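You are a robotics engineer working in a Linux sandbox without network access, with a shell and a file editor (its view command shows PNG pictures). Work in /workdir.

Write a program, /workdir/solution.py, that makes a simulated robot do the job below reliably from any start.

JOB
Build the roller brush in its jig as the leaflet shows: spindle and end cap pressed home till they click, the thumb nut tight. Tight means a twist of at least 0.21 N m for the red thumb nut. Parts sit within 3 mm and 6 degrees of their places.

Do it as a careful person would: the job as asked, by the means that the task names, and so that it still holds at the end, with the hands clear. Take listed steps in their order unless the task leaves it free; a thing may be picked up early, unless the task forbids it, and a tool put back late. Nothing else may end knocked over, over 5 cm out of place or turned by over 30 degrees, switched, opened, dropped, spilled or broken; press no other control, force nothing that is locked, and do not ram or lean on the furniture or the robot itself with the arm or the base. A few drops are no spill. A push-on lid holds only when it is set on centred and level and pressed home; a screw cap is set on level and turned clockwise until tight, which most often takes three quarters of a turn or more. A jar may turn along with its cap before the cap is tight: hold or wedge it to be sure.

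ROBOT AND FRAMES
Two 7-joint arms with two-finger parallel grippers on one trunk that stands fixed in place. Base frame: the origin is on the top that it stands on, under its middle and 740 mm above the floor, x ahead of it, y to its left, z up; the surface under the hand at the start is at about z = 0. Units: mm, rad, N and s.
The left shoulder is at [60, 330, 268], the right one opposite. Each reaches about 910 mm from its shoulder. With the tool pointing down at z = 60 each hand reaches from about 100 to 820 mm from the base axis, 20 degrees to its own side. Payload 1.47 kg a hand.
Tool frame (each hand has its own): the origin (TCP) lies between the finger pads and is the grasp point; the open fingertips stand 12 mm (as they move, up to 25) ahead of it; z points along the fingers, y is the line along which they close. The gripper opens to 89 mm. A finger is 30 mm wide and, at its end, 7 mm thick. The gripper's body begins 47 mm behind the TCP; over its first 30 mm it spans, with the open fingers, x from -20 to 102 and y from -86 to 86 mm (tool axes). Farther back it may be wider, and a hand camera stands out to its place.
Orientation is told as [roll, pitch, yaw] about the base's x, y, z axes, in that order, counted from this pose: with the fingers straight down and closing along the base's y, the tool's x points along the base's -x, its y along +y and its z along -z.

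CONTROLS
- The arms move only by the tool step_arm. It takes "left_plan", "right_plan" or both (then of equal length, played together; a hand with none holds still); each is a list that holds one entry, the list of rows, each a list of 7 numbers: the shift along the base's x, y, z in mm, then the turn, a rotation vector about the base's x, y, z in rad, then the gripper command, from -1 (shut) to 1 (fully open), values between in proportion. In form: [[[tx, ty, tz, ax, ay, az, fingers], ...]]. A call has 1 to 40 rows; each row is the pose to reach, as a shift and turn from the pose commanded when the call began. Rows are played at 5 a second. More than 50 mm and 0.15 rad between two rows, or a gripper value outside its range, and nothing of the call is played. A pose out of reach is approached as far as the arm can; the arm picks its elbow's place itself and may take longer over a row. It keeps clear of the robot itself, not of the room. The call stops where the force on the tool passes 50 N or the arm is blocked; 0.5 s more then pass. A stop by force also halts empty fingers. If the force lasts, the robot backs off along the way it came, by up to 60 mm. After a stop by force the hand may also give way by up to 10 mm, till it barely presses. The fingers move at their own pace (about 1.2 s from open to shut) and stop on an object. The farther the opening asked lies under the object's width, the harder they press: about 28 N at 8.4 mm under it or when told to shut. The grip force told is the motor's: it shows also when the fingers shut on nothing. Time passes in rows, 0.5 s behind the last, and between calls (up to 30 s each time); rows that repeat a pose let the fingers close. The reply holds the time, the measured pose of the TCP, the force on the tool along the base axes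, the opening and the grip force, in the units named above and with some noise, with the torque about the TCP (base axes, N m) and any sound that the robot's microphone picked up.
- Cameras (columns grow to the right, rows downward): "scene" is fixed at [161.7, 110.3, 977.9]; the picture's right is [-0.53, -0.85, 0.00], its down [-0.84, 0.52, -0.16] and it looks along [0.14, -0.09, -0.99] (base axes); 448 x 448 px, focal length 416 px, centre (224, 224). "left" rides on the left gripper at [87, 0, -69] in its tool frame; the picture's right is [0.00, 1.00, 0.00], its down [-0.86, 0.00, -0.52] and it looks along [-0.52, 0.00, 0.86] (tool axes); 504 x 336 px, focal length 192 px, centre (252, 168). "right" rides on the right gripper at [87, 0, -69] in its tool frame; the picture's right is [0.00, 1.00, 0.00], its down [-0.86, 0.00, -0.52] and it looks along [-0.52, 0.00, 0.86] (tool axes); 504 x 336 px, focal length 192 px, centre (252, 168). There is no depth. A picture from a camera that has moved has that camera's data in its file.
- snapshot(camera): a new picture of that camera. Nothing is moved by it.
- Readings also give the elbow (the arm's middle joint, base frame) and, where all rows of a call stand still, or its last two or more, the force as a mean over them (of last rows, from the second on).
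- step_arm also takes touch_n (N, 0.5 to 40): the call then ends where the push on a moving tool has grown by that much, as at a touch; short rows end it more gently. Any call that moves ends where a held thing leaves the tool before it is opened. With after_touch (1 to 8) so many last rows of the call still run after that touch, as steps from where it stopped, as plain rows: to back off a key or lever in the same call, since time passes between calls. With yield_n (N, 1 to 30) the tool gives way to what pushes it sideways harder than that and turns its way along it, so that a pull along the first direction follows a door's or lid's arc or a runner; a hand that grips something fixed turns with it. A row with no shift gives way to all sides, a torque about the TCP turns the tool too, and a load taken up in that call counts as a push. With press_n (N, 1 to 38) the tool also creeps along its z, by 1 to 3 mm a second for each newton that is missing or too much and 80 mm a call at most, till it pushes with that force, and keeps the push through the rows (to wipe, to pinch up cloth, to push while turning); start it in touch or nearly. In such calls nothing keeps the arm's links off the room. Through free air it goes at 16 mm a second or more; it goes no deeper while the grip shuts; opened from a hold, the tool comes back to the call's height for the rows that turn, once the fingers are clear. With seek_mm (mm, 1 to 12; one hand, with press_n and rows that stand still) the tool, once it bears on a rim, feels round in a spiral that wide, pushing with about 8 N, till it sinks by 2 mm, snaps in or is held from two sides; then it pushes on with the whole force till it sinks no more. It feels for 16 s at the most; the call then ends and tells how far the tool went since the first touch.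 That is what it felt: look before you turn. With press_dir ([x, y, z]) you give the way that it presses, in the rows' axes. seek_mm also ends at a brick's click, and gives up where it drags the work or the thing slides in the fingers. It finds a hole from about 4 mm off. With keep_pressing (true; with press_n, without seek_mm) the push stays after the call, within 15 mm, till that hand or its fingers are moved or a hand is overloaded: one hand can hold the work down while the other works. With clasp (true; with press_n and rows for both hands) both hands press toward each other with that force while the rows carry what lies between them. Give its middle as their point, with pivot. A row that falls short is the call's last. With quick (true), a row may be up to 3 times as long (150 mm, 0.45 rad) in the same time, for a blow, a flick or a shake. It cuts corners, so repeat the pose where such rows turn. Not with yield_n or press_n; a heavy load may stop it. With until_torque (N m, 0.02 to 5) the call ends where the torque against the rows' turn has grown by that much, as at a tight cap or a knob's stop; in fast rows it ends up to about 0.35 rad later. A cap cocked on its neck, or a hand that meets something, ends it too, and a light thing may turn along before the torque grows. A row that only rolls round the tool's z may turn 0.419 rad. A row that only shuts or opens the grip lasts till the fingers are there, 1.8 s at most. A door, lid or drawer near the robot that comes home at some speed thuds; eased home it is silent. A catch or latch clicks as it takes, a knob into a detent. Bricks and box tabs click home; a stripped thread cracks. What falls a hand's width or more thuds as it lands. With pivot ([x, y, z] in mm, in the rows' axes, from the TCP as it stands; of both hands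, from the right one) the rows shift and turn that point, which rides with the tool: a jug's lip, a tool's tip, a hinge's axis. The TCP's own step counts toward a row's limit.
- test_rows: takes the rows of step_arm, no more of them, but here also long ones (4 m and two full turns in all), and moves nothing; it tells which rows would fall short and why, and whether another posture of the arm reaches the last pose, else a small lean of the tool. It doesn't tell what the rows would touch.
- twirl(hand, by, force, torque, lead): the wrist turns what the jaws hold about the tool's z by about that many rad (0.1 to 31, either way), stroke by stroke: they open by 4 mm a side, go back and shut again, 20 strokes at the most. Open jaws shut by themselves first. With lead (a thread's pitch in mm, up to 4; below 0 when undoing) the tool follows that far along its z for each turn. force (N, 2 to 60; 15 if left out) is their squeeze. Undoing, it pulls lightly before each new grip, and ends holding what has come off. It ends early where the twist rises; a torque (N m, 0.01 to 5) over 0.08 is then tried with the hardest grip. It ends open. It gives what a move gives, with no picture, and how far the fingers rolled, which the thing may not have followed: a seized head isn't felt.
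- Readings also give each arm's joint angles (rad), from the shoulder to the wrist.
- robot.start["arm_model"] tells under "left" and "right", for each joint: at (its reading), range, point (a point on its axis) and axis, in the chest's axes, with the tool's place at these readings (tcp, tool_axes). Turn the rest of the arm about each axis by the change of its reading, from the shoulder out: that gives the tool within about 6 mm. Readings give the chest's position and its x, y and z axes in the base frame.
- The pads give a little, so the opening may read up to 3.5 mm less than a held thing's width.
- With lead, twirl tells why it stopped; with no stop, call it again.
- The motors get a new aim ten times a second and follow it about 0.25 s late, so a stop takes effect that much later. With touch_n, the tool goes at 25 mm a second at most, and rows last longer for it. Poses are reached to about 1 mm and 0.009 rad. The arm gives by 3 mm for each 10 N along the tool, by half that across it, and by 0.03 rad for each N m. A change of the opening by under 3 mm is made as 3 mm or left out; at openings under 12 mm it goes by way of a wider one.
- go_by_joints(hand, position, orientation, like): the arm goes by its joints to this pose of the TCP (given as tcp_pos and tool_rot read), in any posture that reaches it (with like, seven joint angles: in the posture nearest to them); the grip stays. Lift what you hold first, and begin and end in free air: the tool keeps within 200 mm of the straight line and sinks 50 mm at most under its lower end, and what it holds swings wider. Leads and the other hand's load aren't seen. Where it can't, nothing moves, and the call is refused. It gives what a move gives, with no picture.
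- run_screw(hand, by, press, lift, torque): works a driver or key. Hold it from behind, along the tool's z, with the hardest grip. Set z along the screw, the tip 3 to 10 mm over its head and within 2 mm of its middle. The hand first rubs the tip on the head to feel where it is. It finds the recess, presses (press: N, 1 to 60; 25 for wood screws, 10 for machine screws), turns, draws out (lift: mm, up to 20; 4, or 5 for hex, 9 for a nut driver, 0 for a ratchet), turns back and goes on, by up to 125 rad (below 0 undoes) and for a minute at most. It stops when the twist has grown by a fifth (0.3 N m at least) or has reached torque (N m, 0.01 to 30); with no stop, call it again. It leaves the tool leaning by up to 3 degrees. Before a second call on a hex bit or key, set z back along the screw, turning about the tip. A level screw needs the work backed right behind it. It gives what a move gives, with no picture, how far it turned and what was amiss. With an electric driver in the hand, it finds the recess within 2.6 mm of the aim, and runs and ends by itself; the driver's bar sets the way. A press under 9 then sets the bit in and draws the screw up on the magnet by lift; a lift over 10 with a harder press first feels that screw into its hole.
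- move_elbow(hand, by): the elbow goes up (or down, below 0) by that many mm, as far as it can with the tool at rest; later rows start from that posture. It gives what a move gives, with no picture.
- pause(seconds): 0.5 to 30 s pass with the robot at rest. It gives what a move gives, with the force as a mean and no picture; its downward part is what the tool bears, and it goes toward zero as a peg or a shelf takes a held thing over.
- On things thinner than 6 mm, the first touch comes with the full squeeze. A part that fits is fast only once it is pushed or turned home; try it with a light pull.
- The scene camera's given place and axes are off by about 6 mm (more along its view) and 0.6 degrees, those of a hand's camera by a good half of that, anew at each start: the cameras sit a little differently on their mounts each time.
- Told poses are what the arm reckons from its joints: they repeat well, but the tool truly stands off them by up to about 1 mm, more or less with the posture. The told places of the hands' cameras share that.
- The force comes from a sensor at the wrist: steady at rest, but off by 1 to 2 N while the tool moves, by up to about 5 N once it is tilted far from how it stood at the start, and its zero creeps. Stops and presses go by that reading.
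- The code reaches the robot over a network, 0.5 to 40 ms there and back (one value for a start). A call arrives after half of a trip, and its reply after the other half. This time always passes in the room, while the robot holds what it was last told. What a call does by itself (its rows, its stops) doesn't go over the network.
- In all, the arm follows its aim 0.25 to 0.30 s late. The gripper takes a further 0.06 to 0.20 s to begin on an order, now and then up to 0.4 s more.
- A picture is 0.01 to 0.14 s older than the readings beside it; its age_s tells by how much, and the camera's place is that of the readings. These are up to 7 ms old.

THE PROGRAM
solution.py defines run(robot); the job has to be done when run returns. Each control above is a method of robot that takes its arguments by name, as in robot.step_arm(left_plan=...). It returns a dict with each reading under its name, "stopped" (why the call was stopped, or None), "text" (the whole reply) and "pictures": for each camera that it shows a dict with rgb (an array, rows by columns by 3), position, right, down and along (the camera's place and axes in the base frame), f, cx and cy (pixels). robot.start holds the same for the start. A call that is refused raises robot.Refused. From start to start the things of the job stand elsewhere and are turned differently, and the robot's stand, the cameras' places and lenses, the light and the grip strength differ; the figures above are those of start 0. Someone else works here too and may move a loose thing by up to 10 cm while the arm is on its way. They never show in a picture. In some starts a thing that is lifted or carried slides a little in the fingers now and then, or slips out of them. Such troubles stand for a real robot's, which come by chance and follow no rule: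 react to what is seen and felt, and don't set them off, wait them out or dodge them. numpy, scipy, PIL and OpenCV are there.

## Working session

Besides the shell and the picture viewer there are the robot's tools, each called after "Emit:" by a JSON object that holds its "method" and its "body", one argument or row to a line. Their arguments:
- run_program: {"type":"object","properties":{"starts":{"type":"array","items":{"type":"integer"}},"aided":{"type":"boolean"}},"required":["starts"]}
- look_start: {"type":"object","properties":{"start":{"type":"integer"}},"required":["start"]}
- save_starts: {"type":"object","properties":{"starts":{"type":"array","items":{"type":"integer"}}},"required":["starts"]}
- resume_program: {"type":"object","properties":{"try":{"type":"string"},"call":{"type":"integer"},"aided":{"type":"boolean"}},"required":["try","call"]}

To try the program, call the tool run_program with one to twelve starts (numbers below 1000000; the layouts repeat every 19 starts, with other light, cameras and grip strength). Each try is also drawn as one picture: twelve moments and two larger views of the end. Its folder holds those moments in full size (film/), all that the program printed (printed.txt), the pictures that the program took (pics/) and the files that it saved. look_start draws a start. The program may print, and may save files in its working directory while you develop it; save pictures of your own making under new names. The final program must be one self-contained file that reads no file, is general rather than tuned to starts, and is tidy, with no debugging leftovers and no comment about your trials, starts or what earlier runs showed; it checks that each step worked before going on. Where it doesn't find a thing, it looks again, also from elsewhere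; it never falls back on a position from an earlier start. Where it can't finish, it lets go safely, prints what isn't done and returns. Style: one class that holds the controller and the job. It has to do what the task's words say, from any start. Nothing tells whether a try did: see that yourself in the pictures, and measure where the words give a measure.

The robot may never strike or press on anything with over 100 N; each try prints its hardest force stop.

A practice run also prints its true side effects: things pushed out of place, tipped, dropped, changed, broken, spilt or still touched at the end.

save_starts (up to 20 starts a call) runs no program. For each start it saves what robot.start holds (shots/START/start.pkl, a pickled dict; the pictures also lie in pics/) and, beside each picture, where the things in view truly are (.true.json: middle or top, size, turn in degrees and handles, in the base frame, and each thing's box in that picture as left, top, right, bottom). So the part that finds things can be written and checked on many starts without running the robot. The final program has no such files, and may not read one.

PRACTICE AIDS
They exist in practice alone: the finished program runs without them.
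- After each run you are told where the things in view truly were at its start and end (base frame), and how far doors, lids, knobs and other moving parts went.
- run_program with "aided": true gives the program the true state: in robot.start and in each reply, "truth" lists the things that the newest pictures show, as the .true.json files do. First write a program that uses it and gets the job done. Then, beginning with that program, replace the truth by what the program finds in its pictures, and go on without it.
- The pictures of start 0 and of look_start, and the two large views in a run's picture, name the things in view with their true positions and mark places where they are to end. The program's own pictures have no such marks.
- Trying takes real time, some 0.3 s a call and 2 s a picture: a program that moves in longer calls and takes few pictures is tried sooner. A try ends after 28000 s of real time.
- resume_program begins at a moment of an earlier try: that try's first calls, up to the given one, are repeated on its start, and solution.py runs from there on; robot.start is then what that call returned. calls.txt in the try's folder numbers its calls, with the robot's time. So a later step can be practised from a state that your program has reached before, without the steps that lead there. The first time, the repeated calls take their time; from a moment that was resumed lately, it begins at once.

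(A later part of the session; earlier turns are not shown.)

```bash
cd /workdir && cat core.py
```

```text
"""Builds the roller brush in its jig, guided by the hand cameras and the wrist force sensors.

Lengths are in mm and angles in rad. A pose is [x, y, z, yaw, lean]: the tool points down, leans
about the line along which its fingers close, and is turned about the vertical.
"""
import math
from collections import namedtuple

import cv2
import numpy as np
from scipy import ndimage
from scipy.optimize import least_squares
from scipy.spatial.transform import Rotation

Kind = namedtuple("Kind", "radius height bore sides tips tint spread light")
# bore, sides: inradius and number of sides of the hole (0: round); tips: height of the fingertips
# over the underside in a grip; tint, spread, light: colour and brightness against the table top.
KINDS = {
    "disc": Kind(27, 8, 7.3, 0, 2, (-.03, .075), .05, (-.2, .6)),
    "green": Kind(26, 20, 6.25, 6, 8, (-.75, -.47), .3, (-2, 0)),
    "blue": Kind(26, 20, 6.25, 6, 8, (-.55, .58), .3, (-2, 0)),
    "orange": Kind(26, 20, 6.25, 6, 8, (.56, -.69), .35, (-2, 0)),
    "spacer": Kind(15, 10, 7.3, 0, 2, (-.05, .1), .08, (-1.2, -.15)),
    "nut": Kind(14, 12, 4.2, 0, 3, (.62, -.13), .25, (-2, .3)),
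    "bearing": Kind(11, 7, 4, 0, 1, (-.02, .06), .13, (-2.5, 1.5)),
    "cap": Kind(16, 19, 0, 0, 8, (-.04, .11), .1, (-2.5, -.7)),
    "spindle": Kind(6, 212, 0, 0, 147, (-.02, .06), .13, (-2.5, 1.5)),
    "jig": Kind(38, 30, 6.2, 6, 0, (-.03, .1), .075, (-.8, 1.5)),
    "block": Kind(35, 26, 0, 0, 0, (.24, -.24), .14, (-1.6, .1)),
}
STACK = ["disc", "green", "spacer", "blue", "spacer", "orange", "spacer", "blue", "spacer", "green", "disc"]
ORDER = ["spindle"] + STACK + ["nut", "bearing", "cap"]
OBLONG = {"jig": [(38, 38), (12, 59)], "block": [(60, 35)]}  # half sides of their rectangles
# Place along the block, height of the underside, and radius and height of the steel rim that shows.
IN_BLOCK = {"spindle": (25, 6, 12, 31), "bearing": (-35, 36, 11, 43)}
SPINDLE_FOOT, COLLAR_TOP, HEX_TOP, THREAD_TOP, SPINDLE_TOP = 8, 35, 187, 200, 220  # heights in the jig

SIDE = {"left": 1, "right": -1}
SHOULDER = {hand: np.array([60., 330. * side]) for hand, side in SIDE.items()}
PARK = {hand: np.array([330, 500 * side, 340, 1.2 * side, 0]) for hand, side in SIDE.items()}
SURVEY = {"left": [(290, 500, 1., .45), (450, 450, .8, .35), (470, 190, .2, .35), (280, 170, 0, .45)],
          "right": [(280, -310, -.4, .45), (450, -290, -.4, .35), (460, -60, 0, .35), (290, -60, 0, .45)]}
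TRAVEL_Z = 290
OPEN = 89.
TAU = 2 * math.pi


class Setback(Exception):
    """A step went wrong in a way that another attempt may mend."""


def attitude(yaw, lean=0., roll=0.):
    """The tool's axes, as columns, in the base frame."""
    return Rotation.from_euler("xyz", [roll, lean, yaw]).as_matrix() @ np.diag([-1., 1, -1])


def wrap(angle, period=TAU):
    return (angle + period / 2) % period - period / 2


def heading(angle):
    return np.array([math.cos(angle), math.sin(angle)])


def tip_length(gap):
    """How far the fingertips stand ahead of the TCP at this opening."""
    return float(np.interp(gap, [0, 12, 30, 40, 54, 70, 89], [24.3, 25.1, 24.9, 24.2, 22.1, 18.6, 12]))


class BrushBuilder:
    def __init__(self, robot):
        self.robot = robot
        self.now = dict(robot.start)
        self.gap = dict.fromkeys(SIDE, OPEN)
        self.active = None
        self.mount = {hand: np.zeros(6) for hand in SIDE}  # each camera's error, in its tool's axes
        self.table_tint = {}
        self.jig = None
        self.socket = {}  # the jig's socket [x, y, yaw of a flat] as each arm reckons it
        self.block = None
        self.loose = []  # (name, xy) of the parts on the table
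        self.clutter = np.zeros((0, 3))
        self.todo = list(ORDER)
        self.stack_top = COLLAR_TOP
        self.surveys = 0

    def note(self, *words):
        pass

    # ---------------------------------------------------------------- motion

    def call(self, control, **arguments):
        reply = getattr(self.robot, control)(**arguments)
        self.now.update(reply)
        return reply

    def tcp(self, hand):
        return np.array(self.now[hand + "_tcp_pos"], float)

    def axes(self, hand):
        return attitude(*self.now[hand + "_tool_rot"][::-1])

    def pose(self, hand):
        """The hand's pose, its yaw counted on through the wrist's whole range."""
        _, lean, yaw = self.now[hand + "_tool_rot"]
        rough = self.yaw_at(hand, self.tcp(hand), self.now[hand + "_joint angles"][6] + math.pi)
        return np.r_[self.tcp(hand), rough + wrap(yaw - rough), lean]

    def width(self, hand):
        return self.now[hand + "_grip_width"]

    @staticmethod
    def polar(hand, xy):
        dx, dy = np.asarray(xy)[:2] - SHOULDER[hand]
        return np.array([math.hypot(dx, dy), math.atan2(dy, dx)])

    def yaw_at(self, hand, xy, turn):
        """The yaw at which the wrist's last joint stands `turn` (0 to 2 pi) from the start of its range."""
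        return self.polar(hand, xy)[1] + SIDE[hand] * turn

    def turn_at(self, hand, xy, yaw):
        return SIDE[hand] * (yaw - self.polar(hand, xy)[1])

    def line(self, start, path, stride=45., swing=.14):
        """The poses along a path, in steps small enough for one row each."""
        poses = []
        for goal in np.array(path, float):
            change = goal - start
            steps = math.ceil(max(np.linalg.norm(change[:3]) / stride, np.linalg.norm(change[3:]) / swing, 1))
            poses += [start + change * (i + 1) / steps for i in range(steps)]
            start = goal
        return poses

    def rows(self, hand, poses):
        """The shifts and turns that lead from the present pose to these, a turn counted on past half a circle."""
        place, axes, rows, last = self.tcp(hand), self.axes(hand), [], np.array([0., 0, 0, 1])
        for pose in poses:
            quat = Rotation.from_matrix(attitude(*pose[3:]) @ axes.T).as_quat()
            last = quat if quat @ last > 0 else -quat
            sine = np.linalg.norm(last[:3]) + 1e-12
            rows.append(np.r_[pose[:3] - place, last[:3] / sine * 2 * math.atan2(sine, last[3])])
        return rows

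    def play(self, hand, rows, touch=None):
        """Plays rows of shifts and turns. With `touch` (N) a contact ends them, and True is returned."""
        plan = [[*map(float, row), 2 * self.gap[hand] / OPEN - 1] for row in rows]
        stopped = self.call("step_arm", **{hand + "_plan": [plan]}, **({"touch_n": touch} if touch else {}))["stopped"]
        if stopped:
            self.note("stopped", stopped[:90], self.tcp(hand), self.now[hand + "_ft_force"], self.now[hand + "_torque"])
        if stopped and not (touch and "force" in stopped):
            raise Setback(f"the {hand} arm stopped: {stopped}")
        return bool(stopped)

    def go(self, hand, *path, hold=0):
        poses = self.line(self.pose(hand), path)
        poses += poses[-1:] * hold
        for first in range(0, len(poses), 40):
            self.play(hand, self.rows(hand, poses[first:first + 40]))
        error = np.abs(self.pose(hand) - poses[-1])
        if error[:3].max() > 8 or error[3:].max() > .1:
            raise Setback(f"the {hand} arm fell short")

    def nudge(self, hand, x=0., y=0., z=0., turn=0., stride=45., hold=0, touch=None):
        """A straight move from where the hand was last sent."""
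        change = np.array([x, y, z, 0, 0, turn])
        rows = self.line(np.zeros(6), [change], stride)
        return self.play(hand, rows + rows[-1:] * hold, touch)

    def aim(self, hand, point, target):
        """Brings a point that rides with the tool (in its axes) over a target."""
        for _ in range(5):
            error = target[:2] - (self.tcp(hand) + self.axes(hand) @ point)[:2]
            self.note("aim", error.round(2))
            if np.linalg.norm(error) < .35:
                return
            self.nudge(hand, *error)


    def route(self, hand, start, goal):
        """Up to the travel height, round the arm's own column to above the goal, and down."""
        start, goal = np.array(start, float), np.array(goal, float)
        ends = [np.r_[self.polar(hand, pose), max(pose[2], TRAVEL_Z), pose[3:]] for pose in (start, goal)]
        steps = math.ceil(max(np.linalg.norm((goal - start)[:2]) / 170, 1))
        arc = [np.r_[SHOULDER[hand] + p[0] * heading(p[1]), p[2:]] for p in np.linspace(*ends, steps + 1)]
        path = arc + [goal]
        return [b for a, b in zip([start] + path, path) if np.abs(b - a).max() > 1e-6] or [goal]

    def travel(self, hand, goal, **options):
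        if self.active not in (None, hand):
            self.park(self.active)
        self.active = hand
        self.go(hand, *self.route(hand, self.pose(hand), goal), **options)

    def park(self, hand):
        self.go(hand, *self.route(hand, self.pose(hand), PARK[hand]))
        self.active = None

    def unwind(self, hand):
        """Parks the arm with its elbow up and its wrist in the turn that yaw_at counts from."""
        side, pose = SIDE[hand], PARK[hand]
        posture = [-side * self.polar(hand, pose)[1], -.3, 0, 1.9, 0, 1.2, self.turn_at(hand, pose, pose[3]) - math.pi]
        self.call("go_by_joints", hand=hand, position=pose[:3].tolist(), orientation=[0, 0, float(pose[3])], like=posture)

    def reaches(self, hand, path):
        if self.active not in (None, hand):
            self.park(self.active)
        rows = [[*map(float, row), 1] for row in self.rows(hand, self.line(self.pose(hand), path, 250, 1.))]
        text = self.robot.test_rows(**{hand + "_plan": [rows]})["text"]
        if "every row is in reach" not in text:
            self.note("test", hand, np.round(path[-1], 2), text[-170:])
        return "every row is in reach" in text

    def grip(self, hand, gap):
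        self.gap[hand] = min(max(gap, 0), OPEN)
        self.nudge(hand)

    def press(self, hand, force, rows=5, **options):
        """Pushes along the tool with this force; tells whether something was heard to snap in."""
        still = [[0] * 6 + [2 * self.gap[hand] / OPEN - 1]] * rows
        reply = self.call("step_arm", **{hand + "_plan": [still]}, press_n=force, **options)
        self.note("press", force, options, self.tcp(hand), reply["stopped"], self.heard())
        return self.heard()

    def heard(self):
        return any(sound in self.now["text"] for sound in ("heard: snap", "heard: click"))

    # ---------------------------------------------------------------- seeing

    def look(self, hand, tag=""):
        picture = self.call("snapshot", camera=hand)["pictures"][hand]
        colour = np.log(cv2.GaussianBlur(picture["rgb"].astype(np.float32), (0, 0), 1.) + 6)
        return dict(picture, hand=hand, tcp=self.tcp(hand), axes=self.axes(hand), gap=self.width(hand),
                    light=colour.mean(2), tint=colour[..., [0, 2]] - colour[..., [1]])

    def camera(self, view, mount=None):
        """The camera's true place and axes (rows: right, down, along)."""
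        mount = self.mount[view["hand"]] if mount is None else mount
        turn = Rotation.from_rotvec(view["axes"] @ mount[3:]).as_matrix()
        return view["position"] + view["axes"] @ mount[:3], np.array([view["right"], view["down"], view["along"]]) @ turn.T

    def project(self, view, points, mount=None):
        place, axes = self.camera(view, mount)
        seen = (np.asarray(points, float) - place) @ axes.T
        return seen[..., :2] * view["f"] / np.maximum(seen[..., 2:], 1e-3) + [view["cx"], view["cy"]]

    def sample(self, view, image, x, y, z):
        """The image's values where it shows these points."""
        pixels = (self.project(view, np.stack(np.broadcast_arrays(x, y, z), -1)) - .5).clip(-9, 999).astype(np.float32)
        return cv2.remap(image.astype(np.float32), pixels[..., 0], pixels[..., 1], cv2.INTER_LINEAR)

    @staticmethod
    def commonest_tint(views):
        tints = np.concatenate([view["tint"][:185:2, 100:400:2].reshape(-1, 2) for view in views])
        counts, reds, blues = np.histogram2d(*tints.T, bins=100, range=[[-.5, .5]] * 2)
        i, j = np.unravel_index(ndimage.gaussian_filter(counts, 1).argmax(), counts.shape)
        tint = np.array([reds[i], blues[j]])
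        for _ in range(4):
            tint = tints[np.linalg.norm(tints - tint, axis=1) < .025].mean(0)
        return tint

    def study(self, view):
        """Marks the bare table top, and counts tint and brightness from it."""
        tint = view["tint"] - self.table_tint[view["hand"]]
        row, column = np.indices(view["light"].shape)
        clear = (row < 185) | ((row < 295) & (abs(column - view["cx"]) < .7 * view["gap"]))  # not the hand itself
        bare = (np.linalg.norm(cv2.blur(tint, (3, 3)), axis=2) < .03) & clear
        bare = cv2.morphologyEx(bare.astype(np.float32), cv2.MORPH_OPEN, np.ones((3, 3)))
        usual = (view["light"] * bare).sum() / (bare.sum() + 1)
        table = (cv2.blur(view["light"] * bare, (61, 61)) + .02 * usual) / (cv2.blur(bare, (61, 61)) + .02)
        light = view["light"] - table
        return dict(view, light=light, tint=tint, clear=clear, bare=(bare > 0) & (light > -.7))

    @staticmethod
    def coloured(view, name):
        kind = KINDS[name]
        return ((np.linalg.norm(view["tint"] - kind.tint, axis=2) < kind.spread) & view["clear"] & ~view["bare"]
                & (view["light"] > kind.light[0]) & (view["light"] < kind.light[1]))

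    def spot(self, views, name, centre=(310, 120), span=(390, 640)):
        """Patches of a thing's colour and outline on the bare table, as (score, [x, y, yaw]), best first."""
        kind, cell = KINDS[name], 4. if name in OBLONG else 2.5
        x, y = np.meshgrid(*[np.arange(c - s, c + s, cell) for c, s in zip(centre, span)], indexing="ij")
        size = int((2 * kind.radius + 20) / cell)
        a, b = np.mgrid[-size:size + 1, -size:size + 1] * cell
        yaws, shapes = [0.], [np.hypot(a, b) - kind.radius]
        if name in OBLONG:
            yaws = np.radians(np.arange(0, 180, 10))
            shapes = [np.min([np.maximum(abs(a * c + b * s) - length, abs(b * c - a * s) - width)
                              for length, width in OBLONG[name]], axis=0) for c, s in map(heading, yaws)]

        def mean(image, region):
            return cv2.filter2D(image, -1, (region / region.sum()).astype(np.float32))

        scores = []
        for view in views:
            own, bare, clear = (self.sample(view, image, x, y, 7 if name == "jig" else kind.height / 2)
                                for image in (self.coloured(view, name), view["bare"], view["clear"]))
            scores.append([])
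            for shape in shapes:
                core, rim = (shape < -1.5) & (np.hypot(a, b) >= kind.bore), (shape > 5) & (shape < 17)
                alone = np.minimum(1, 2.2 * mean(bare, rim) / np.maximum(mean(clear, rim), .5))
                scores[-1].append(ndimage.gaussian_filter((mean(own, core) - mean(own, rim)) * alone, 1))
        scores = np.sort(scores, axis=0)[-2:].mean(0)
< truncated lines 305-491 >
...  boxes = [(-15, 15, inner - 7, inner + 11, 25), (-17, 17, inner, inner + 27, -18), (-22, 22, -9, inner + 46, -43),
                 (-28, 28, -9, 59, -43), (-42, 42, -9, 59, -76), (-64, 0, -9, 34, -76),
                 (72, 122, -9, 24, -56), (0, 96, -9, 24, -84), (-48, 48, -9, 48, -150)]
        room = min(np.max([x0 - x, x - x1, y0 - y, y - y1, z - front], axis=0).min(initial=99) for x0, x1, y0, y1, front in boxes)
        inward = np.r_[-heading(self.polar(hand, pose)[1]), 0]
        joint = pose[:3] - 250 * axes[:, 2] + 70 * np.cross(axes[:, 2], np.cross(inward, axes[:, 2]))
        return min(room, np.linalg.norm(points - joint, axis=1).min(initial=999) - 55)

    @staticmethod
    def grasp_pose(name, place, yaw, lean):
        """The pose in which the fingertips hold a part whose underside has its middle at `place`."""
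        kind, axes = KINDS[name], attitude(yaw, lean)
        corner = 15 * np.clip(lean / .52, -1, 1)  # a leaning finger grips with its lower corner
        touch = place + [0, 0, kind.tips + (15 - abs(corner)) * abs(math.sin(lean))]
        return np.r_[touch + corner * axes[:, 0] - tip_length(2 * kind.radius) * axes[:, 2], yaw, lean]

    @staticmethod
    def backed(pose, distance):
        return pose - np.r_[distance * attitude(*pose[3:])[:, 2], 0, 0]

    @staticmethod
    def opening(name):
        return 40. if name == "spindle" else 2. * KINDS[name].radius + 14

    def in_block(self, name):
        along, underside = IN_BLOCK[name][:2]
        return np.r_[self.block[:2] + along * heading(self.block[2]), underside]

    def plan_grasp(self, name, place, flat=None):
        """The handiest hand and pose that reach the part and keep clear of all else."""
        points, choices = self.obstacles(place, spare=place), []
        for hand in SIDE:
            distance = self.polar(hand, place)[0]
            turns = np.arange(.3, TAU - .25, TAU / 36)
            if flat is not None:
                turns = (self.turn_at(hand, place, flat + TAU / 4) + np.arange(6) * TAU / 6) % TAU
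            for turn in turns[(turns > .25) & (turns < TAU - .25)]:
                for lean in (0, -.36, .45, .8) if flat is None else (0,):
                    wrist = distance + 247 * math.sin(lean) * math.cos(turn)
                    if not 200 < wrist < 680:
                        continue
                    pose = self.grasp_pose(name, place, self.yaw_at(hand, place, turn), lean)
                    room = self.clearance(hand, pose, self.opening(name), points)
                    cost = (8 * (lean != 0 or hand not in self.socket) + 2 * abs(lean) + .4 * abs(turn - 1.2)
                            + .5 * (hand != self.active) + max(wrist - 560, 240 - wrist, 0) / 20
                            - min(room, 12) / 3 + (10 - 2 * room) * (room < 0))
                    choices.append((cost, hand, pose, room))
        tried = []
        for cost, hand, pose, room in sorted(choices, key=lambda choice: choice[0]):
            if room < -15 or any(hand == other and np.abs(pose - failed)[3:].max() < .2 for other, failed in tried):
                continue
            if self.reaches(hand, self.route(hand, self.pose(hand), self.backed(pose, 90)) + [pose]):
                self.note("plan", name, hand, pose.round(2), "turn %.1f room %.1f cost %.1f" % (self.turn_at(hand, place, pose[3]), room, cost))
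                return hand, pose
            tried.append((hand, pose))
        raise Setback(f"no hand reaches the {name}")

    # ---------------------------------------------------------------- picking

    def survey(self):
        self.map_table(self.photograph_table())

    def expected(self, name):
        """Where the underside of the next part of this kind should be."""
        for _ in range(3):
            places = [xy for other, xy in self.loose if other == name]
            if name in IN_BLOCK and self.block is not None:
                return self.in_block(name)
            if places:
                return np.r_[min(places, key=lambda xy: np.linalg.norm(xy - self.jig[:2])), 0]
            self.survey()
        raise Setback(f"no {name} is to be seen")

    def forget(self, place):
        self.loose = [(name, xy) for name, xy in self.loose if np.linalg.norm(xy - place[:2]) > 15]

    def steel_rim(self, view, name, place):
        """The place of the spindle or the bearing, by its steel rim on the wood."""
        radius, height = IN_BLOCK[name][2:]
        redness = 100 * np.exp(view["tint"][..., 0] - view["tint"][..., 1])
        centre, _, score = self.fit(view, np.r_[place[:2], height], radius, image=redness)
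        return np.r_[centre[:2], place[2]] if score > .2 else None

    def sight(self, hand, name, place):
        """Looks for the part from close by. Returns where it is now, or None."""
        view, kind = self.study(self.look(hand, "sight " + name)), KINDS[name]
        if name in IN_BLOCK:
            return self.steel_rim(view, name, self.in_block(name)) if self.find_block([view], place, (200, 200)) else None
        self.forget(place)
        spots = self.spot([view], name, place, (160, 160))
        self.note("spots", [(round(s, 2), p[:2]) for s, p in spots])
        found = [spot[:2] for score, spot in spots if score > .6 and np.linalg.norm(spot[:2] - self.jig[:2]) > 42
                 and all(np.linalg.norm(spot[:2] - xy) > 15 for _, xy in self.loose)]
        if not found:
            return None
        xy = min(found, key=lambda xy: np.linalg.norm(xy - place[:2]))
        centre, _, score = self.fit(view, np.r_[xy, kind.height], kind.bore or kind.radius, kind.sides, search=6)
        self.loose.append((name, centre[:2]))
        return np.r_[centre[:2], 0]

    def pick(self, name):
        """Grips a part of this kind. Returns the hand, and the middle of the part's underside in its axes."""
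        kind = KINDS[name]
        for _ in range(6):
            place = self.expected(name)
            hand, pose = self.plan_grasp(name, place, self.block[2] if name == "spindle" else None)
            self.gap[hand] = self.opening(name)
            self.travel(hand, self.backed(pose, 90), hold=1)
            seen = self.sight(hand, name, place)
            if seen is None:
                self.survey()
            elif np.linalg.norm(seen - place) < 10:
                break
        else:
            raise Setback(f"the {name} isn't where it was seen")
        pose[:3] += seen - place
        self.go(hand, self.backed(pose, 45 if name == "spindle" else 30))
        if self.nudge(hand, *(pose[:3] - self.tcp(hand)), touch=6) and self.tcp(hand)[2] > pose[2] + 3:
            self.go(hand, self.backed(pose, 90))
            self.survey()
            raise Setback(f"something is in the way of the {name}")
        if name == "spindle":
            closer = self.steel_rim(self.study(self.look(hand, "collar")), name, seen)
            seen = seen if closer is None else closer
        self.grip(hand, 2 * kind.radius - 10)
        held = (seen - self.tcp(hand)) @ self.axes(hand)
        self.note("gripped", name, self.width(hand), held.round(2), self.pose(hand).round(2))
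        if not -3 < self.width(hand) - 2 * kind.radius < 1.2:
            self.grip(hand, self.opening(name))
            self.go(hand, self.backed(pose, 90))
            raise Setback(f"the fingers didn't close on the {name}")
        self.forget(seen)
        return hand, held * [1, 0, 1]

    def set_aside(self, hand, name, held):
        """Puts the held part down on a free spot from which an upright hand can take it to the jig."""
        start, kind = self.pose(hand), KINDS[name]
        taker = hand if hand in self.socket else next(iter(self.socket))
        spots = [np.array([x, y, 0.]) for x in range(160, 460, 30) for y in range(-240, 520, 30)
                 if all(270 < self.polar(arm, (x, y))[0] < 600 for arm in (hand, taker))]
        away = self.backed(start, 90)
        for spot in sorted(spots, key=lambda spot: np.linalg.norm(spot[:2] - start[:2])):
            points = self.obstacles(spot)
            room = np.linalg.norm(points[:, :2] - spot[:2], axis=1)
            if np.any(room < np.where(points[:, 2] > 32, 110, kind.radius + 30)):
                continue
            yaw = self.yaw_at(hand, spot, self.turn_at(hand, start, start[3]))
            pose = np.r_[spot - attitude(yaw, start[4]) @ held, yaw, start[4]]
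            above = pose + [0, 0, 30, 0, 0]
            if (self.clearance(hand, pose, self.opening(name), points) > 5
                    and self.reaches(hand, [away] + self.route(hand, away, above) + [pose])):
                break
        else:
            self.grip(hand, self.opening(name))
            raise Setback(f"there is no room to put the {name} down")
        self.note("aside", spot)
        self.go(hand, away, *self.route(hand, away, above))
        self.nudge(hand, z=-32, touch=4)
        self.grip(hand, self.opening(name))
        self.loose.append((name, spot[:2]))
        self.go(hand, self.backed(self.pose(hand), 60))

    def fetch(self, name):
        """Picks a part so that an upright hand that reaches the jig holds it."""
        for _ in range(3):
            hand, held = self.pick(name)
            if hand in self.socket and abs(self.pose(hand)[4]) < .1:
                return hand, held
            self.set_aside(hand, name, held)
        raise Setback(f"the {name} can't be taken upright")

    # ---------------------------------------------------------------- assembly

    def underside(self, hand, held):
        return (self.tcp(hand) + self.axes(hand) @ held)[2]

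    def over_socket(self, hand, held, height, yaw):
        return np.r_[np.r_[self.socket[hand][:2], height] - attitude(yaw) @ held, yaw, 0]

    def yaw_at_jig(self, hand, flat=None):
        """The yaw for work at the jig that is nearest to the present one; a flat at `flat` meets the socket's."""
        pose, socket = self.pose(hand), self.socket[hand]
        yaw = self.yaw_at(hand, socket, np.clip(self.turn_at(hand, socket, pose[3]), 1, 4.2))
        return yaw if flat is None else yaw + wrap(socket[2] - flat - (yaw - pose[3]), TAU / 6)

    def seat_spindle(self):
        hand, held = self.fetch("spindle")
        self.nudge(hand, z=30, stride=10)
        yaw = self.yaw_at_jig(hand, self.pose(hand)[3] + TAU / 4)
        self.travel(hand, self.over_socket(hand, held, 50, yaw))
        self.look(hand, "held spindle")
        self.go(hand, self.over_socket(hand, held, 34, yaw), hold=1)
        self.aim(hand, held, self.socket[hand])
        self.nudge(hand, z=SPINDLE_FOOT - 3 - self.underside(hand, held), touch=8)
        self.note("spindle foot", self.underside(hand, held))
        if self.underside(hand, held) > SPINDLE_FOOT + 8:
            self.press(hand, 8, seek_mm=4)
        if not (self.heard() or self.press(hand, 20) or self.press(hand, 30)):
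            raise Setback("the spindle didn't click")
        self.let_go(hand, "spindle")

    def let_go(self, hand, name):
        self.grip(hand, self.opening(name))
        self.note("released", name, self.tcp(hand), [l for l in self.now["text"].split("\n") if "heard" in l])
        self.nudge(hand, z=265 - self.tcp(hand)[2], hold=1)
        self.look(hand, "after " + name)

    def inspect(self, hand, name, held):
        """Measures how the part sits in the fingers. Returns that place, and the yaw of a flat of its hole."""
        kind, view = KINDS[name], self.look(hand, "held " + name)
        top = view["tcp"] + view["axes"] @ held + [0, 0, kind.height]
        centre, flat, score = self.fit(view, top, kind.bore or kind.radius, kind.sides, search=6)
        moved = (centre - top) @ view["axes"]
        self.note("inspect", name, moved.round(2), self.width(hand))
        if score > .5 and abs(moved[1]) < 1 and name not in ("bearing", "cap"):
            held = held + [moved[0], 0, 0]
        return held, flat if kind.sides else None

    def put_on(self, name, depth):
        """Fetches a part and threads it on the spindle till its underside is at `depth` or it rests."""
        hand, held = self.fetch(name)
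        if name == "bearing":
            self.nudge(hand, z=15, stride=5)
        self.travel(hand, self.over_socket(hand, held, SPINDLE_TOP + 14, self.yaw_at_jig(hand)), hold=1)
        held, flat = self.inspect(hand, name, held)
        self.go(hand, self.over_socket(hand, held, SPINDLE_TOP + 4, self.yaw_at_jig(hand, flat)), hold=1)
        self.aim(hand, held, self.socket[hand])
        depth = max(depth, 181 - held[2])
        self.nudge(hand, z=depth - self.underside(hand, held), touch=5 if name not in STACK else 9)
        self.note("threaded", name, self.underside(hand, held), depth, self.now[hand + "_ft_force"])
        if self.underside(hand, held) > SPINDLE_TOP - 5:
            self.press(hand, 8, seek_mm=4)
        return hand, held

    def stack(self, name):
        hand, held = self.put_on(name, self.stack_top + 1)
        self.let_go(hand, name)
        self.stack_top += KINDS[name].height

    def screw_nut(self):
        hand, held = self.put_on("nut", THREAD_TOP - 6)
        for _ in range(4):
            reply = self.call("twirl", hand=hand, by=31, force=15, torque=.3, lead=1.25)
            self.note("twirl", reply["stopped"], self.tcp(hand), {k: v for k, v in reply.items() if not k.startswith(("left", "right", "chest", "text", "truth", "pict"))})
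            if reply["stopped"]:
                self.note(reply["text"])
                break
        self.let_go(hand, "nut")
        self.stack_top += KINDS["nut"].height

    def seat_bearing(self):
        hand, held = self.put_on("bearing", self.stack_top - 2)
        self.press(hand, 10)
        self.note("bearing at", self.underside(hand, held))
        self.let_go(hand, "bearing")

    def press_cap(self):
        hand, held = self.put_on("cap", self.stack_top)
        if not (self.heard() or self.press(hand, 20) or self.press(hand, 30)):
            raise Setback("the cap didn't click")
        self.note("cap at", self.underside(hand, held))
        self.let_go(hand, "cap")

    def prepare(self):
        for hand in SIDE:
            self.nudge(hand, z=340 - self.tcp(hand)[2])
        for hand in SIDE:
            self.unwind(hand)
        views = self.photograph_table()
        self.jig = self.spot(views, "jig")[0][1]
        self.map_table(views)
        for hand in ("right", "left"):
            if self.polar(hand, self.jig)[0] < 620:
                self.calibrate(hand)
        self.jig[2] = self.spot(views, "jig", self.jig, (100, 100))[0][1][2]
        self.map_table(views)

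    def build(self):
        self.prepare()
        steps = {"spindle": self.seat_spindle, "nut": self.screw_nut, "bearing": self.seat_bearing, "cap": self.press_cap}
        while self.todo:
            name = self.todo[0]
            steps[name]() if name in steps else self.stack(name)
            self.todo.pop(0)
        self.park(self.active)
```

```bash
cd /workdir && cat dev.py r1.py r2.py ed.py off.py util.py; ls; ls runs; ls runs/018_start0
```

```text
import pickle
np.set_printoptions(suppress=True, linewidth=200)
class Dev(BrushBuilder):
    def __init__(s, robot):
        super().__init__(robot); s.shots=[]; s.log=open('log.txt','w')
    def note(s,*w):
        print('%6.1f'%s.now['time_s'],*w,file=s.log,flush=True)
    def look(s,hand,tag=''):
        v=super().look(hand,tag)
        s.shots.append(dict({k:x for k,x in v.items() if k not in('light','tint')},tag=tag,time=s.now['time_s'],truth=s.now.get('truth'),mount=s.mount[hand].copy(),table=s.table_tint.get(hand)))
        return v
    def save(s):
        pickle.dump(s.shots,open('shots.pkl','wb'))
        pickle.dump({k:v for k,v in s.__dict__.items() if k not in('robot','log','shots','now')},open('state.pkl','wb'))
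def run(robot):
    b=Dev(robot)
    try: b.prepare()
    finally: b.save()
def run(robot):
    b=Dev(robot)
    try: b.build()
    except Setback as e: print('SETBACK',e)
    finally: b.save()
import re
def sub(old,new,f='core.py'):
    s=open(f).read(); assert s.count(old)==1,(s.count(old),old[:60]); open(f,'w').write(s.replace(old,new))
def method(name,new,f='core.py'):
    """replace a whole method (with its decorator)"""
    s=open(f).read()
    m=re.search(r'(    @staticmethod\n)?    def %s\(.*?(?=\n    (?:def |@|# -----)|\n\n\S|\Z)'%name,s,re.S); assert m,name
    open(f,'w').write(s[:m.start()]+new.strip('\n')+'\n'+s[m.end():])
"""offline helpers"""
from util import *
import types,sys
exec(open('/workdir/core.py').read())
np.set_printoptions(suppress=True, linewidth=200)
class Off(BrushBuilder):
    def __init__(s,quiet=False):
        super().__init__(types.SimpleNamespace(start={})); s.quiet=quiet
    def note(s,*w):
        if not s.quiet: print(*w)
    def view(s,v):
        colour=np.log(cv2.GaussianBlur(v['rgb'].astype(np.float32),(0,0),1.)+6)
        return dict(v,light=colour.mean(2),tint=colour[...,[0,2]]-colour[...,[1]])
    def old(s,sh):
        h=sh['cam']; return s.view(dict(sh['pic'],hand=h,tcp=np.array(sh['state'][h+'_tcp_pos']),axes=attitude(*sh['state'][h+'_tool_rot'][::-1]),gap=89))
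NAMES={'guard disc':'disc','green bristle ring':'green','blue bristle ring':'blue','orange fin ring':'orange','brush spacer':'spacer','red thumb nut':'nut','black end cap':'cap','ball bearing':'bearing','brush spindle':'spindle'}
import pickle, cv2, numpy as np, json, glob
def L(s): return pickle.load(open(f'/workdir/shots/{s}/start.pkl','rb'))
def truth(s):
    out={}
    for c in ('scene','left','right'):
        for t in json.load(open(f'/workdir/shots/{s}/pics/000_{c}.true.json'))['things']:
            out[(t['name'],tuple(t['centre']))]=t
    return list(out.values())
def ray(p,u,v):
    d=p['along']+p['right']*(u-p['cx'])/p['f']+p['down']*(v-p['cy'])/p['f']
    return p['position'],d/np.linalg.norm(d)
def tri(rs):
    A=np.zeros((3,3));b=np.zeros(3)
    for o,d in rs:
        M=np.eye(3)-np.outer(d,d);A+=M;b+=M@o
    return np.linalg.solve(A,b)
def proj(p,X):
    d=np.asarray(X,float)-p['position']; z=d@p['along']
    return np.stack([p['cx']+p['f']*(d@p['right'])/z,p['cy']+p['f']*(d@p['down'])/z],-1)
def load(r): return pickle.load(open(glob.glob(f'/workdir/runs/{r:03d}_*/shots.pkl')[0],'rb'))
def grid(ims,n):
    h=max(i.shape[0] for i in ims);w=max(i.shape[1] for i in ims)
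    out=np.zeros((h*((len(ims)+n-1)//n),w*min(n,len(ims)),3),np.uint8)
    for k,i in enumerate(ims):
        if i.ndim==2: i=np.dstack([i]*3)
        out[k//n*h:k//n*h+i.shape[0],k%n*w:k%n*w+i.shape[1]]=i
    return out
def show(name,ims,n=3,s=1):
    g=grid(ims,n)
    if s!=1: g=cv2.resize(g,None,fx=s,fy=s,interpolation=cv2.INTER_CUBIC if s>1 else cv2.INTER_AREA)
    cv2.imwrite(f'/workdir/v/{name}.png',g[:,:,::-1])
def ortho(p,c,a,b,wa,wb,res=0.25):
    """resample picture on the plane through c spanned by a (right), b (down)"""
    u,v=np.meshgrid(np.arange(-wa,wa,res),np.arange(-wb,wb,res))
    X=np.asarray(c,float)+u[...,None]*np.asarray(a,float)+v[...,None]*np.asarray(b,float)
    q=proj(p,X).astype(np.float32)
    return cv2.remap(p['rgb'],q[...,0]-0.5,q[...,1]-0.5,cv2.INTER_CUBIC)
def loads(r,s): return pickle.load(open(f'/workdir/runs/{r:03d}_start{s}/shots.pkl','rb'))
def survey(s): return loads(15 if s<9 else 16,s)
def true_of(S):
    out={}
    for s in S:
        t=s['truth']; t=t['things'] if isinstance(t,dict) else t
        for x in t: out[(x['name'],tuple(x['centre']))]=x
    return list(out.values())
b2.py
base.py
cal0r.npy
cal1.py
core.py
d1.py
dev.py
e2.py
ed.py
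m3.py
m4.py
m5.py
m6.py
m7.py
off.py
old
pics
r1.py
r2.py
runs
shots
solution.py
start0
t1.py
util.py
v
002_start0
003_start0
004_start0
005_start0
006_start0
007_start0
008_start0
009_start0
010_start0
011_start0
012_start0
013_start11
013_start4
013_start9
014_start9
015_start0
015_start1
015_start2
015_start3
015_start4
015_start5
015_start6
015_start7
015_start8
016_start10
016_start11
016_start12
016_start13
016_start14
016_start15
016_start16
016_start17
016_start18
016_start9
017_start13
017_start7
018_start0
018_start11
018_start7
calls.txt
film
film.png
log.txt
pics
printed.txt
shots.pkl
solution.py
state.pkl
```

```bash
cd /workdir && sed -n 303,495p core.py
```

```text
        scores = np.sort(scores, axis=0)[-2:].mean(0)
        best = scores.max(0)
        peaks = np.argwhere((best == ndimage.maximum_filter(best, int(2.5 * kind.radius / cell))) & (best > .3))
        found = [(float(best[i, j]), np.array([x[i, j], y[i, j], yaws[scores[:, i, j].argmax()]])) for i, j in peaks]
        return sorted(found, key=lambda item: -item[0])

    @staticmethod
    def outline(radius, sides, yaw, count=48):
        """Points and outward normals of a circle, or of a hexagon with a flat facing `yaw`."""
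        if sides:
            angles = np.repeat(yaw + np.arange(sides) * TAU / sides, count // sides)
            along = np.tile(np.linspace(-.42, .42, count // sides), sides)[:, None]
        else:
            angles, along = np.arange(count) * TAU / count, 0
        normals = np.stack([np.cos(angles), np.sin(angles)], 1)
        return radius * (normals + along * normals[:, ::-1] * [-1, 1]), normals

    def fit(self, view, centre, radius, sides=0, search=8., image=None):
        """Fits a level outline near `centre` that is brighter outside, in the picture or in `image`.

        Returns its centre, the yaw of a flat, and how much of it shows as an edge (0 to 1).
        """
        cell, half = .25, 1.2 * radius + search + 1
        ticks = np.arange(-half, half, cell)
        image = view["rgb"].mean(2) if image is None else image
        grey = self.sample(view, image, centre[0] + ticks[:, None], centre[1] + ticks, centre[2])
        slopes = [np.tanh(4 / cell * ndimage.gaussian_filter(np.log(grey + 8), 2, order=order))
                  for order in ((1, 0), (0, 1))]
        size, best = int(1.2 * radius / cell) + 3, (-1e9,)
        for yaw in np.radians(np.arange(0, 60, 6) if sides else [0]):
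            points, normals = self.outline(radius, sides, yaw, 96)
            cells = tuple(np.round(points / cell).astype(int).T + size)
            total = 0
            for slope, part in zip(slopes, normals.T):
                pattern = np.zeros((2 * size + 1,) * 2, np.float32)
                np.add.at(pattern, cells, part / len(part))
                total = total + cv2.matchTemplate(slope, pattern, cv2.TM_CCORR)
            if total.max() > best[0]:
                best = total.max(), (np.array(np.unravel_index(total.argmax(), total.shape)) + size) * cell - half, yaw
        score, middle, yaw = best
        for reach in (1.5, 1.2, 1.):
            points, normals = self.outline(radius, sides, yaw)
            across = np.arange(-reach - .5, reach + .51, .1)
            probes = (middle + points)[:, None] + across[:, None] * normals[:, None]
            profiles = ndimage.map_coordinates(grey, np.moveaxis((probes + half) / cell, -1, 0), order=1)
            rise = np.maximum(ndimage.gaussian_filter1d(profiles, 2, axis=1, order=1), 0)[:, 5:-5]
            strength = rise.max(1)
            rise = np.maximum(rise - strength[:, None] / 2, 0)
            offsets = rise @ across[5:-5] / (rise.sum(1) + 1e-9)
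            weights = trust = np.minimum(strength / (np.median(strength) + 1e-9), 1)
            model = np.column_stack([normals, np.ones(len(points)), (points * normals[:, ::-1]) @ [1, -1]])
            for _ in range(4):
                step = np.linalg.lstsq(model * weights[:, None], offsets * weights, rcond=1e-6)[0]
                weights = trust / np.hypot(1, (offsets - model @ step) / .15)
            middle, radius, yaw = middle + step[:2], radius + step[2], yaw + step[3]
        self.note("fit", (centre[:2] + middle).round(2), "off", middle.round(2), "r %.2f yaw %.1f score %.2f res %.3f" % (radius, np.degrees(yaw) % 60, score, np.median(abs(offsets - model @ step))))
        return np.r_[centre[:2] + middle, centre[2]], yaw, score

    def photograph_table(self):
        """Pictures of the whole table; each round is taken from other places."""
        nudge = np.array([(0, 0), (-45, 50), (15, -55), (-60, -30)][self.surveys % 4])
        self.surveys += 1
        views = []
        for hand in SIDE:
            taken = []
            self.grip(hand, OPEN)
            for x, y, yaw, lean in SURVEY[hand]:
                self.travel(hand, [*(nudge + (x, y)), 340, yaw, lean], hold=1)
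                taken.append(self.look(hand, "survey"))
            self.table_tint.setdefault(hand, self.commonest_tint(taken))
            views += map(self.study, taken)
        return views

    def find_block(self, views, *region):
        """Sets the block's place, with its yaw pointing at the spindle's end; tells whether it was seen."""
        found = self.spot(views, "block", *region)
        if not found or found[0][0] < .55:
            return False

        def steel(place):
            name = "spindle" if "spindle" in self.todo else "bearing"
            x, y = place[:2] + IN_BLOCK[name][0] * heading(place[2])
            heights = np.arange(60., 120, 4) if name == "spindle" else np.array([43.])
            around = np.arange(-4., 5, 2)[:, None] * (1 if name == "spindle" else 2)
            return np.mean([self.sample(view, self.coloured(view, name), x + around, y + side * around, heights)
                            for view in views for side in (1, -1)])

        self.block = max((found[0][1] + [0, 0, turn] for turn in (0, math.pi)), key=steel)
        return True

    def map_table(self, views):
        """Finds the block, the loose parts and whatever else stands tall on the table."""
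        self.find_block(views)
        self.loose = []
        for name in ("green", "blue", "orange", "nut", "disc", "cap", "spacer"):
            taken = [xy for _, xy in self.loose]
            found = [place[:2] for score, place in self.spot(views, name)
                     if np.linalg.norm(place[:2] - self.jig[:2]) > 42
                     and all(np.linalg.norm(place[:2] - xy) > 20 for xy in taken)]
            self.loose += [(name, xy) for xy in found[:self.todo.count(name)]]
        x, y = np.mgrid[-60:700:8., -520:760:8.]
        hidden = (x > 60) | (abs(y) > 460)
        known = [(xy, 45) for _, xy in self.loose] + [(xy, 90) for xy in (*SHOULDER.values(), (0, 0), self.jig)]
        for centre, radius in known + [(self.block, 70)] * (self.block is not None):
            hidden &= np.hypot(x - centre[0], y - centre[1]) > radius
        open_table = [cv2.morphologyEx((view["bare"] & (cv2.blur(view["tint"][..., 1], (7, 7)) < .018)).astype(np.uint8),
                                       cv2.MORPH_OPEN, np.ones((5, 5))) for view in views]
        heights = np.zeros(x.shape)
        for z, top in ((0, 0), (45, 0), (70, 100), (100, 130), (130, 165), (165, 210), (210, 265)):
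            hidden &= ~np.any([self.sample(view, mask, x, y, z) > .5 for view, mask in zip(views, open_table)], axis=0)
            heights[ndimage.binary_opening(hidden, np.ones((3, 3)))] = top
        heights = ndimage.grey_closing(heights, 11)
        self.clutter = np.stack([x, y, heights], -1)[heights > 0]
        self.note("map", self.block, [(n, xy.round().tolist()) for n, xy in self.loose])

    def calibrate(self, hand):
        """Finds the camera's error and the socket's place together, from views all round the socket."""
        jig, sights = KINDS["jig"], []
        socket = np.r_[self.jig[:2], jig.height]

        def misfit(unknowns):
            errors = [self.project(view, unknowns[6:], unknowns[:6]) - pixel for view, pixel, _ in sights]
            return np.r_[np.ravel(errors) / .2, unknowns[:3] / 4, unknowns[3:6] / .008, (unknowns[8] - jig.height) / .3]

        self.grip(hand, OPEN)
        for turn, stations in ((4.2, ((0, 100), (0, 25), (0, 200))), (2.6, ((0, 25),)),
                               (1.1, ((0, 200), (50, 100), (-50, 100), (0, 25)))):
            yaw = self.yaw_at(hand, socket, turn)
            above = np.r_[socket[:2], TRAVEL_Z, yaw, 0]
            if not self.reaches(hand, self.route(hand, self.pose(hand), above)):
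                continue
            self.travel(hand, above)
            for aside, height in stations:
                pose = np.r_[socket[:2] + aside * heading(yaw + TAU / 4), jig.height + height, yaw, 0]
                if self.clearance(hand, pose, OPEN, self.obstacles(pose)) < 2:
                    continue
                self.go(hand, pose, hold=1)
                view = self.look(hand, "socket")
                centre, flat, score = self.fit(view, socket, jig.bore, 6, search=14 if len(sights) < 3 else 8)
                if score > .4:
                    sights.append((view, self.project(view, centre), height))
                    solved = least_squares(misfit, np.r_[self.mount[hand], socket], loss="soft_l1", x_scale="jac").x
                    self.mount[hand], socket = solved[:6], solved[6:]
        if len(sights) >= 4:
            nearest = min(height for _, _, height in sights)
            flats = [self.fit(view, socket, jig.bore, 6, search=2)[1] for view, _, height in sights if height == nearest]
            self.socket[hand] = np.r_[socket[:2], np.angle(np.exp(6j * np.array(flats)).sum()) / 6]
            self.jig[:2] = socket[:2]
            self.note("calibrated", hand, self.socket[hand].round(3), self.mount[hand].round(4), misfit(solved).round(1))

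    # ---------------------------------------------------------------- planning

    def obstacles(self, near, spare=None):
        """Points on everything that a hand could meet near this place, but for the part at `spare`."""
        def drum(xy, radius, *heights):
            rings = [self.outline(r, 0, 0, int(r * 1.3) + 4)[0] for r in np.arange(radius, 0, -10)]
            return np.array([[*point, z] for point in np.vstack(rings) + xy[:2] for z in heights])

        def slab(place, half_length, half_width, *heights):
            a, b = (np.linspace(-half, half, int(half / 3) + 2) for half in (half_length, half_width))
            along, across = heading(place[2]), heading(place[2] + TAU / 4)
            return np.array([[*(place[:2] + i * along + j * across), z] for i in a for j in b for z in heights])

        points = [self.clutter, drum(np.zeros(2), 50, 20, 45), slab(np.array([-17., 0, 0]), 93, 30, 88, 112),
                  slab(self.jig, 38, 38, 6), slab(self.jig, 12, 59, 12), drum(self.jig, 30, 15, 30)]
        points += [drum(np.array([-.23 * (z - 110), 0]), 15, z) for z in range(120, 500, 20)]
        for column in SHOULDER.values():
            points += [drum(column, 63, 15), drum(column, 48, *range(40, 340, 40))]
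        if "spindle" not in self.todo:
            points += [drum(self.jig, 27, *np.arange(self.stack_top, 30, -15)), drum(self.jig, 7, *range(228, 30, -15))]
        things = [(xy, KINDS[name].radius, [KINDS[name].height]) for name, xy in self.loose]
        if self.block is not None:
            points.append(slab(self.block, 60, 35, 26))
            things.append((self.in_block("bearing"), 11, [43]))
            if "spindle" in self.todo:
                things.append((self.in_block("spindle"), 8, range(220, 30, -15)))
        points += [drum(xy, radius, *heights) for xy, radius, heights in things
                   if spare is None or np.linalg.norm(xy[:2] - spare[:2]) > 15]
        points = np.vstack(points)
        return points[np.linalg.norm(points[:, :2] - near[:2], axis=1) < 330]

    def clearance(self, hand, pose, gap, points):
        """The least room round the hand as it comes along its own axis to this pose."""
        axes, inner = attitude(*pose[3:]), gap / 2
        x, y, z = ((points - pose[:3]) @ axes).T
        y = abs(y)
        # x from, x to, |y| from, |y| to, foremost z: fingers, knuckles, body, camera, wrist
        boxes = [(-15, 15, inner - 7, inner + 11, 25), (-17, 17, inner, inner + 27, -18), (-22, 22, -9, inner + 46, -43),
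                 (-28, 28, -9, 59, -43), (-42, 42, -9, 59, -76), (-64, 0, -9, 34, -76),
                 (72, 122, -9, 24, -56), (0, 96, -9, 24, -84), (-48, 48, -9, 48, -150)]
        room = min(np.max([x0 - x, x - x1, y0 - y, y - y1, z - front], axis=0).min(initial=99) for x0, x1, y0, y1, front in boxes)
        inward = np.r_[-heading(self.polar(hand, pose)[1]), 0]
        joint = pose[:3] - 250 * axes[:, 2] + 70 * np.cross(axes[:, 2], np.cross(inward, axes[:, 2]))
```

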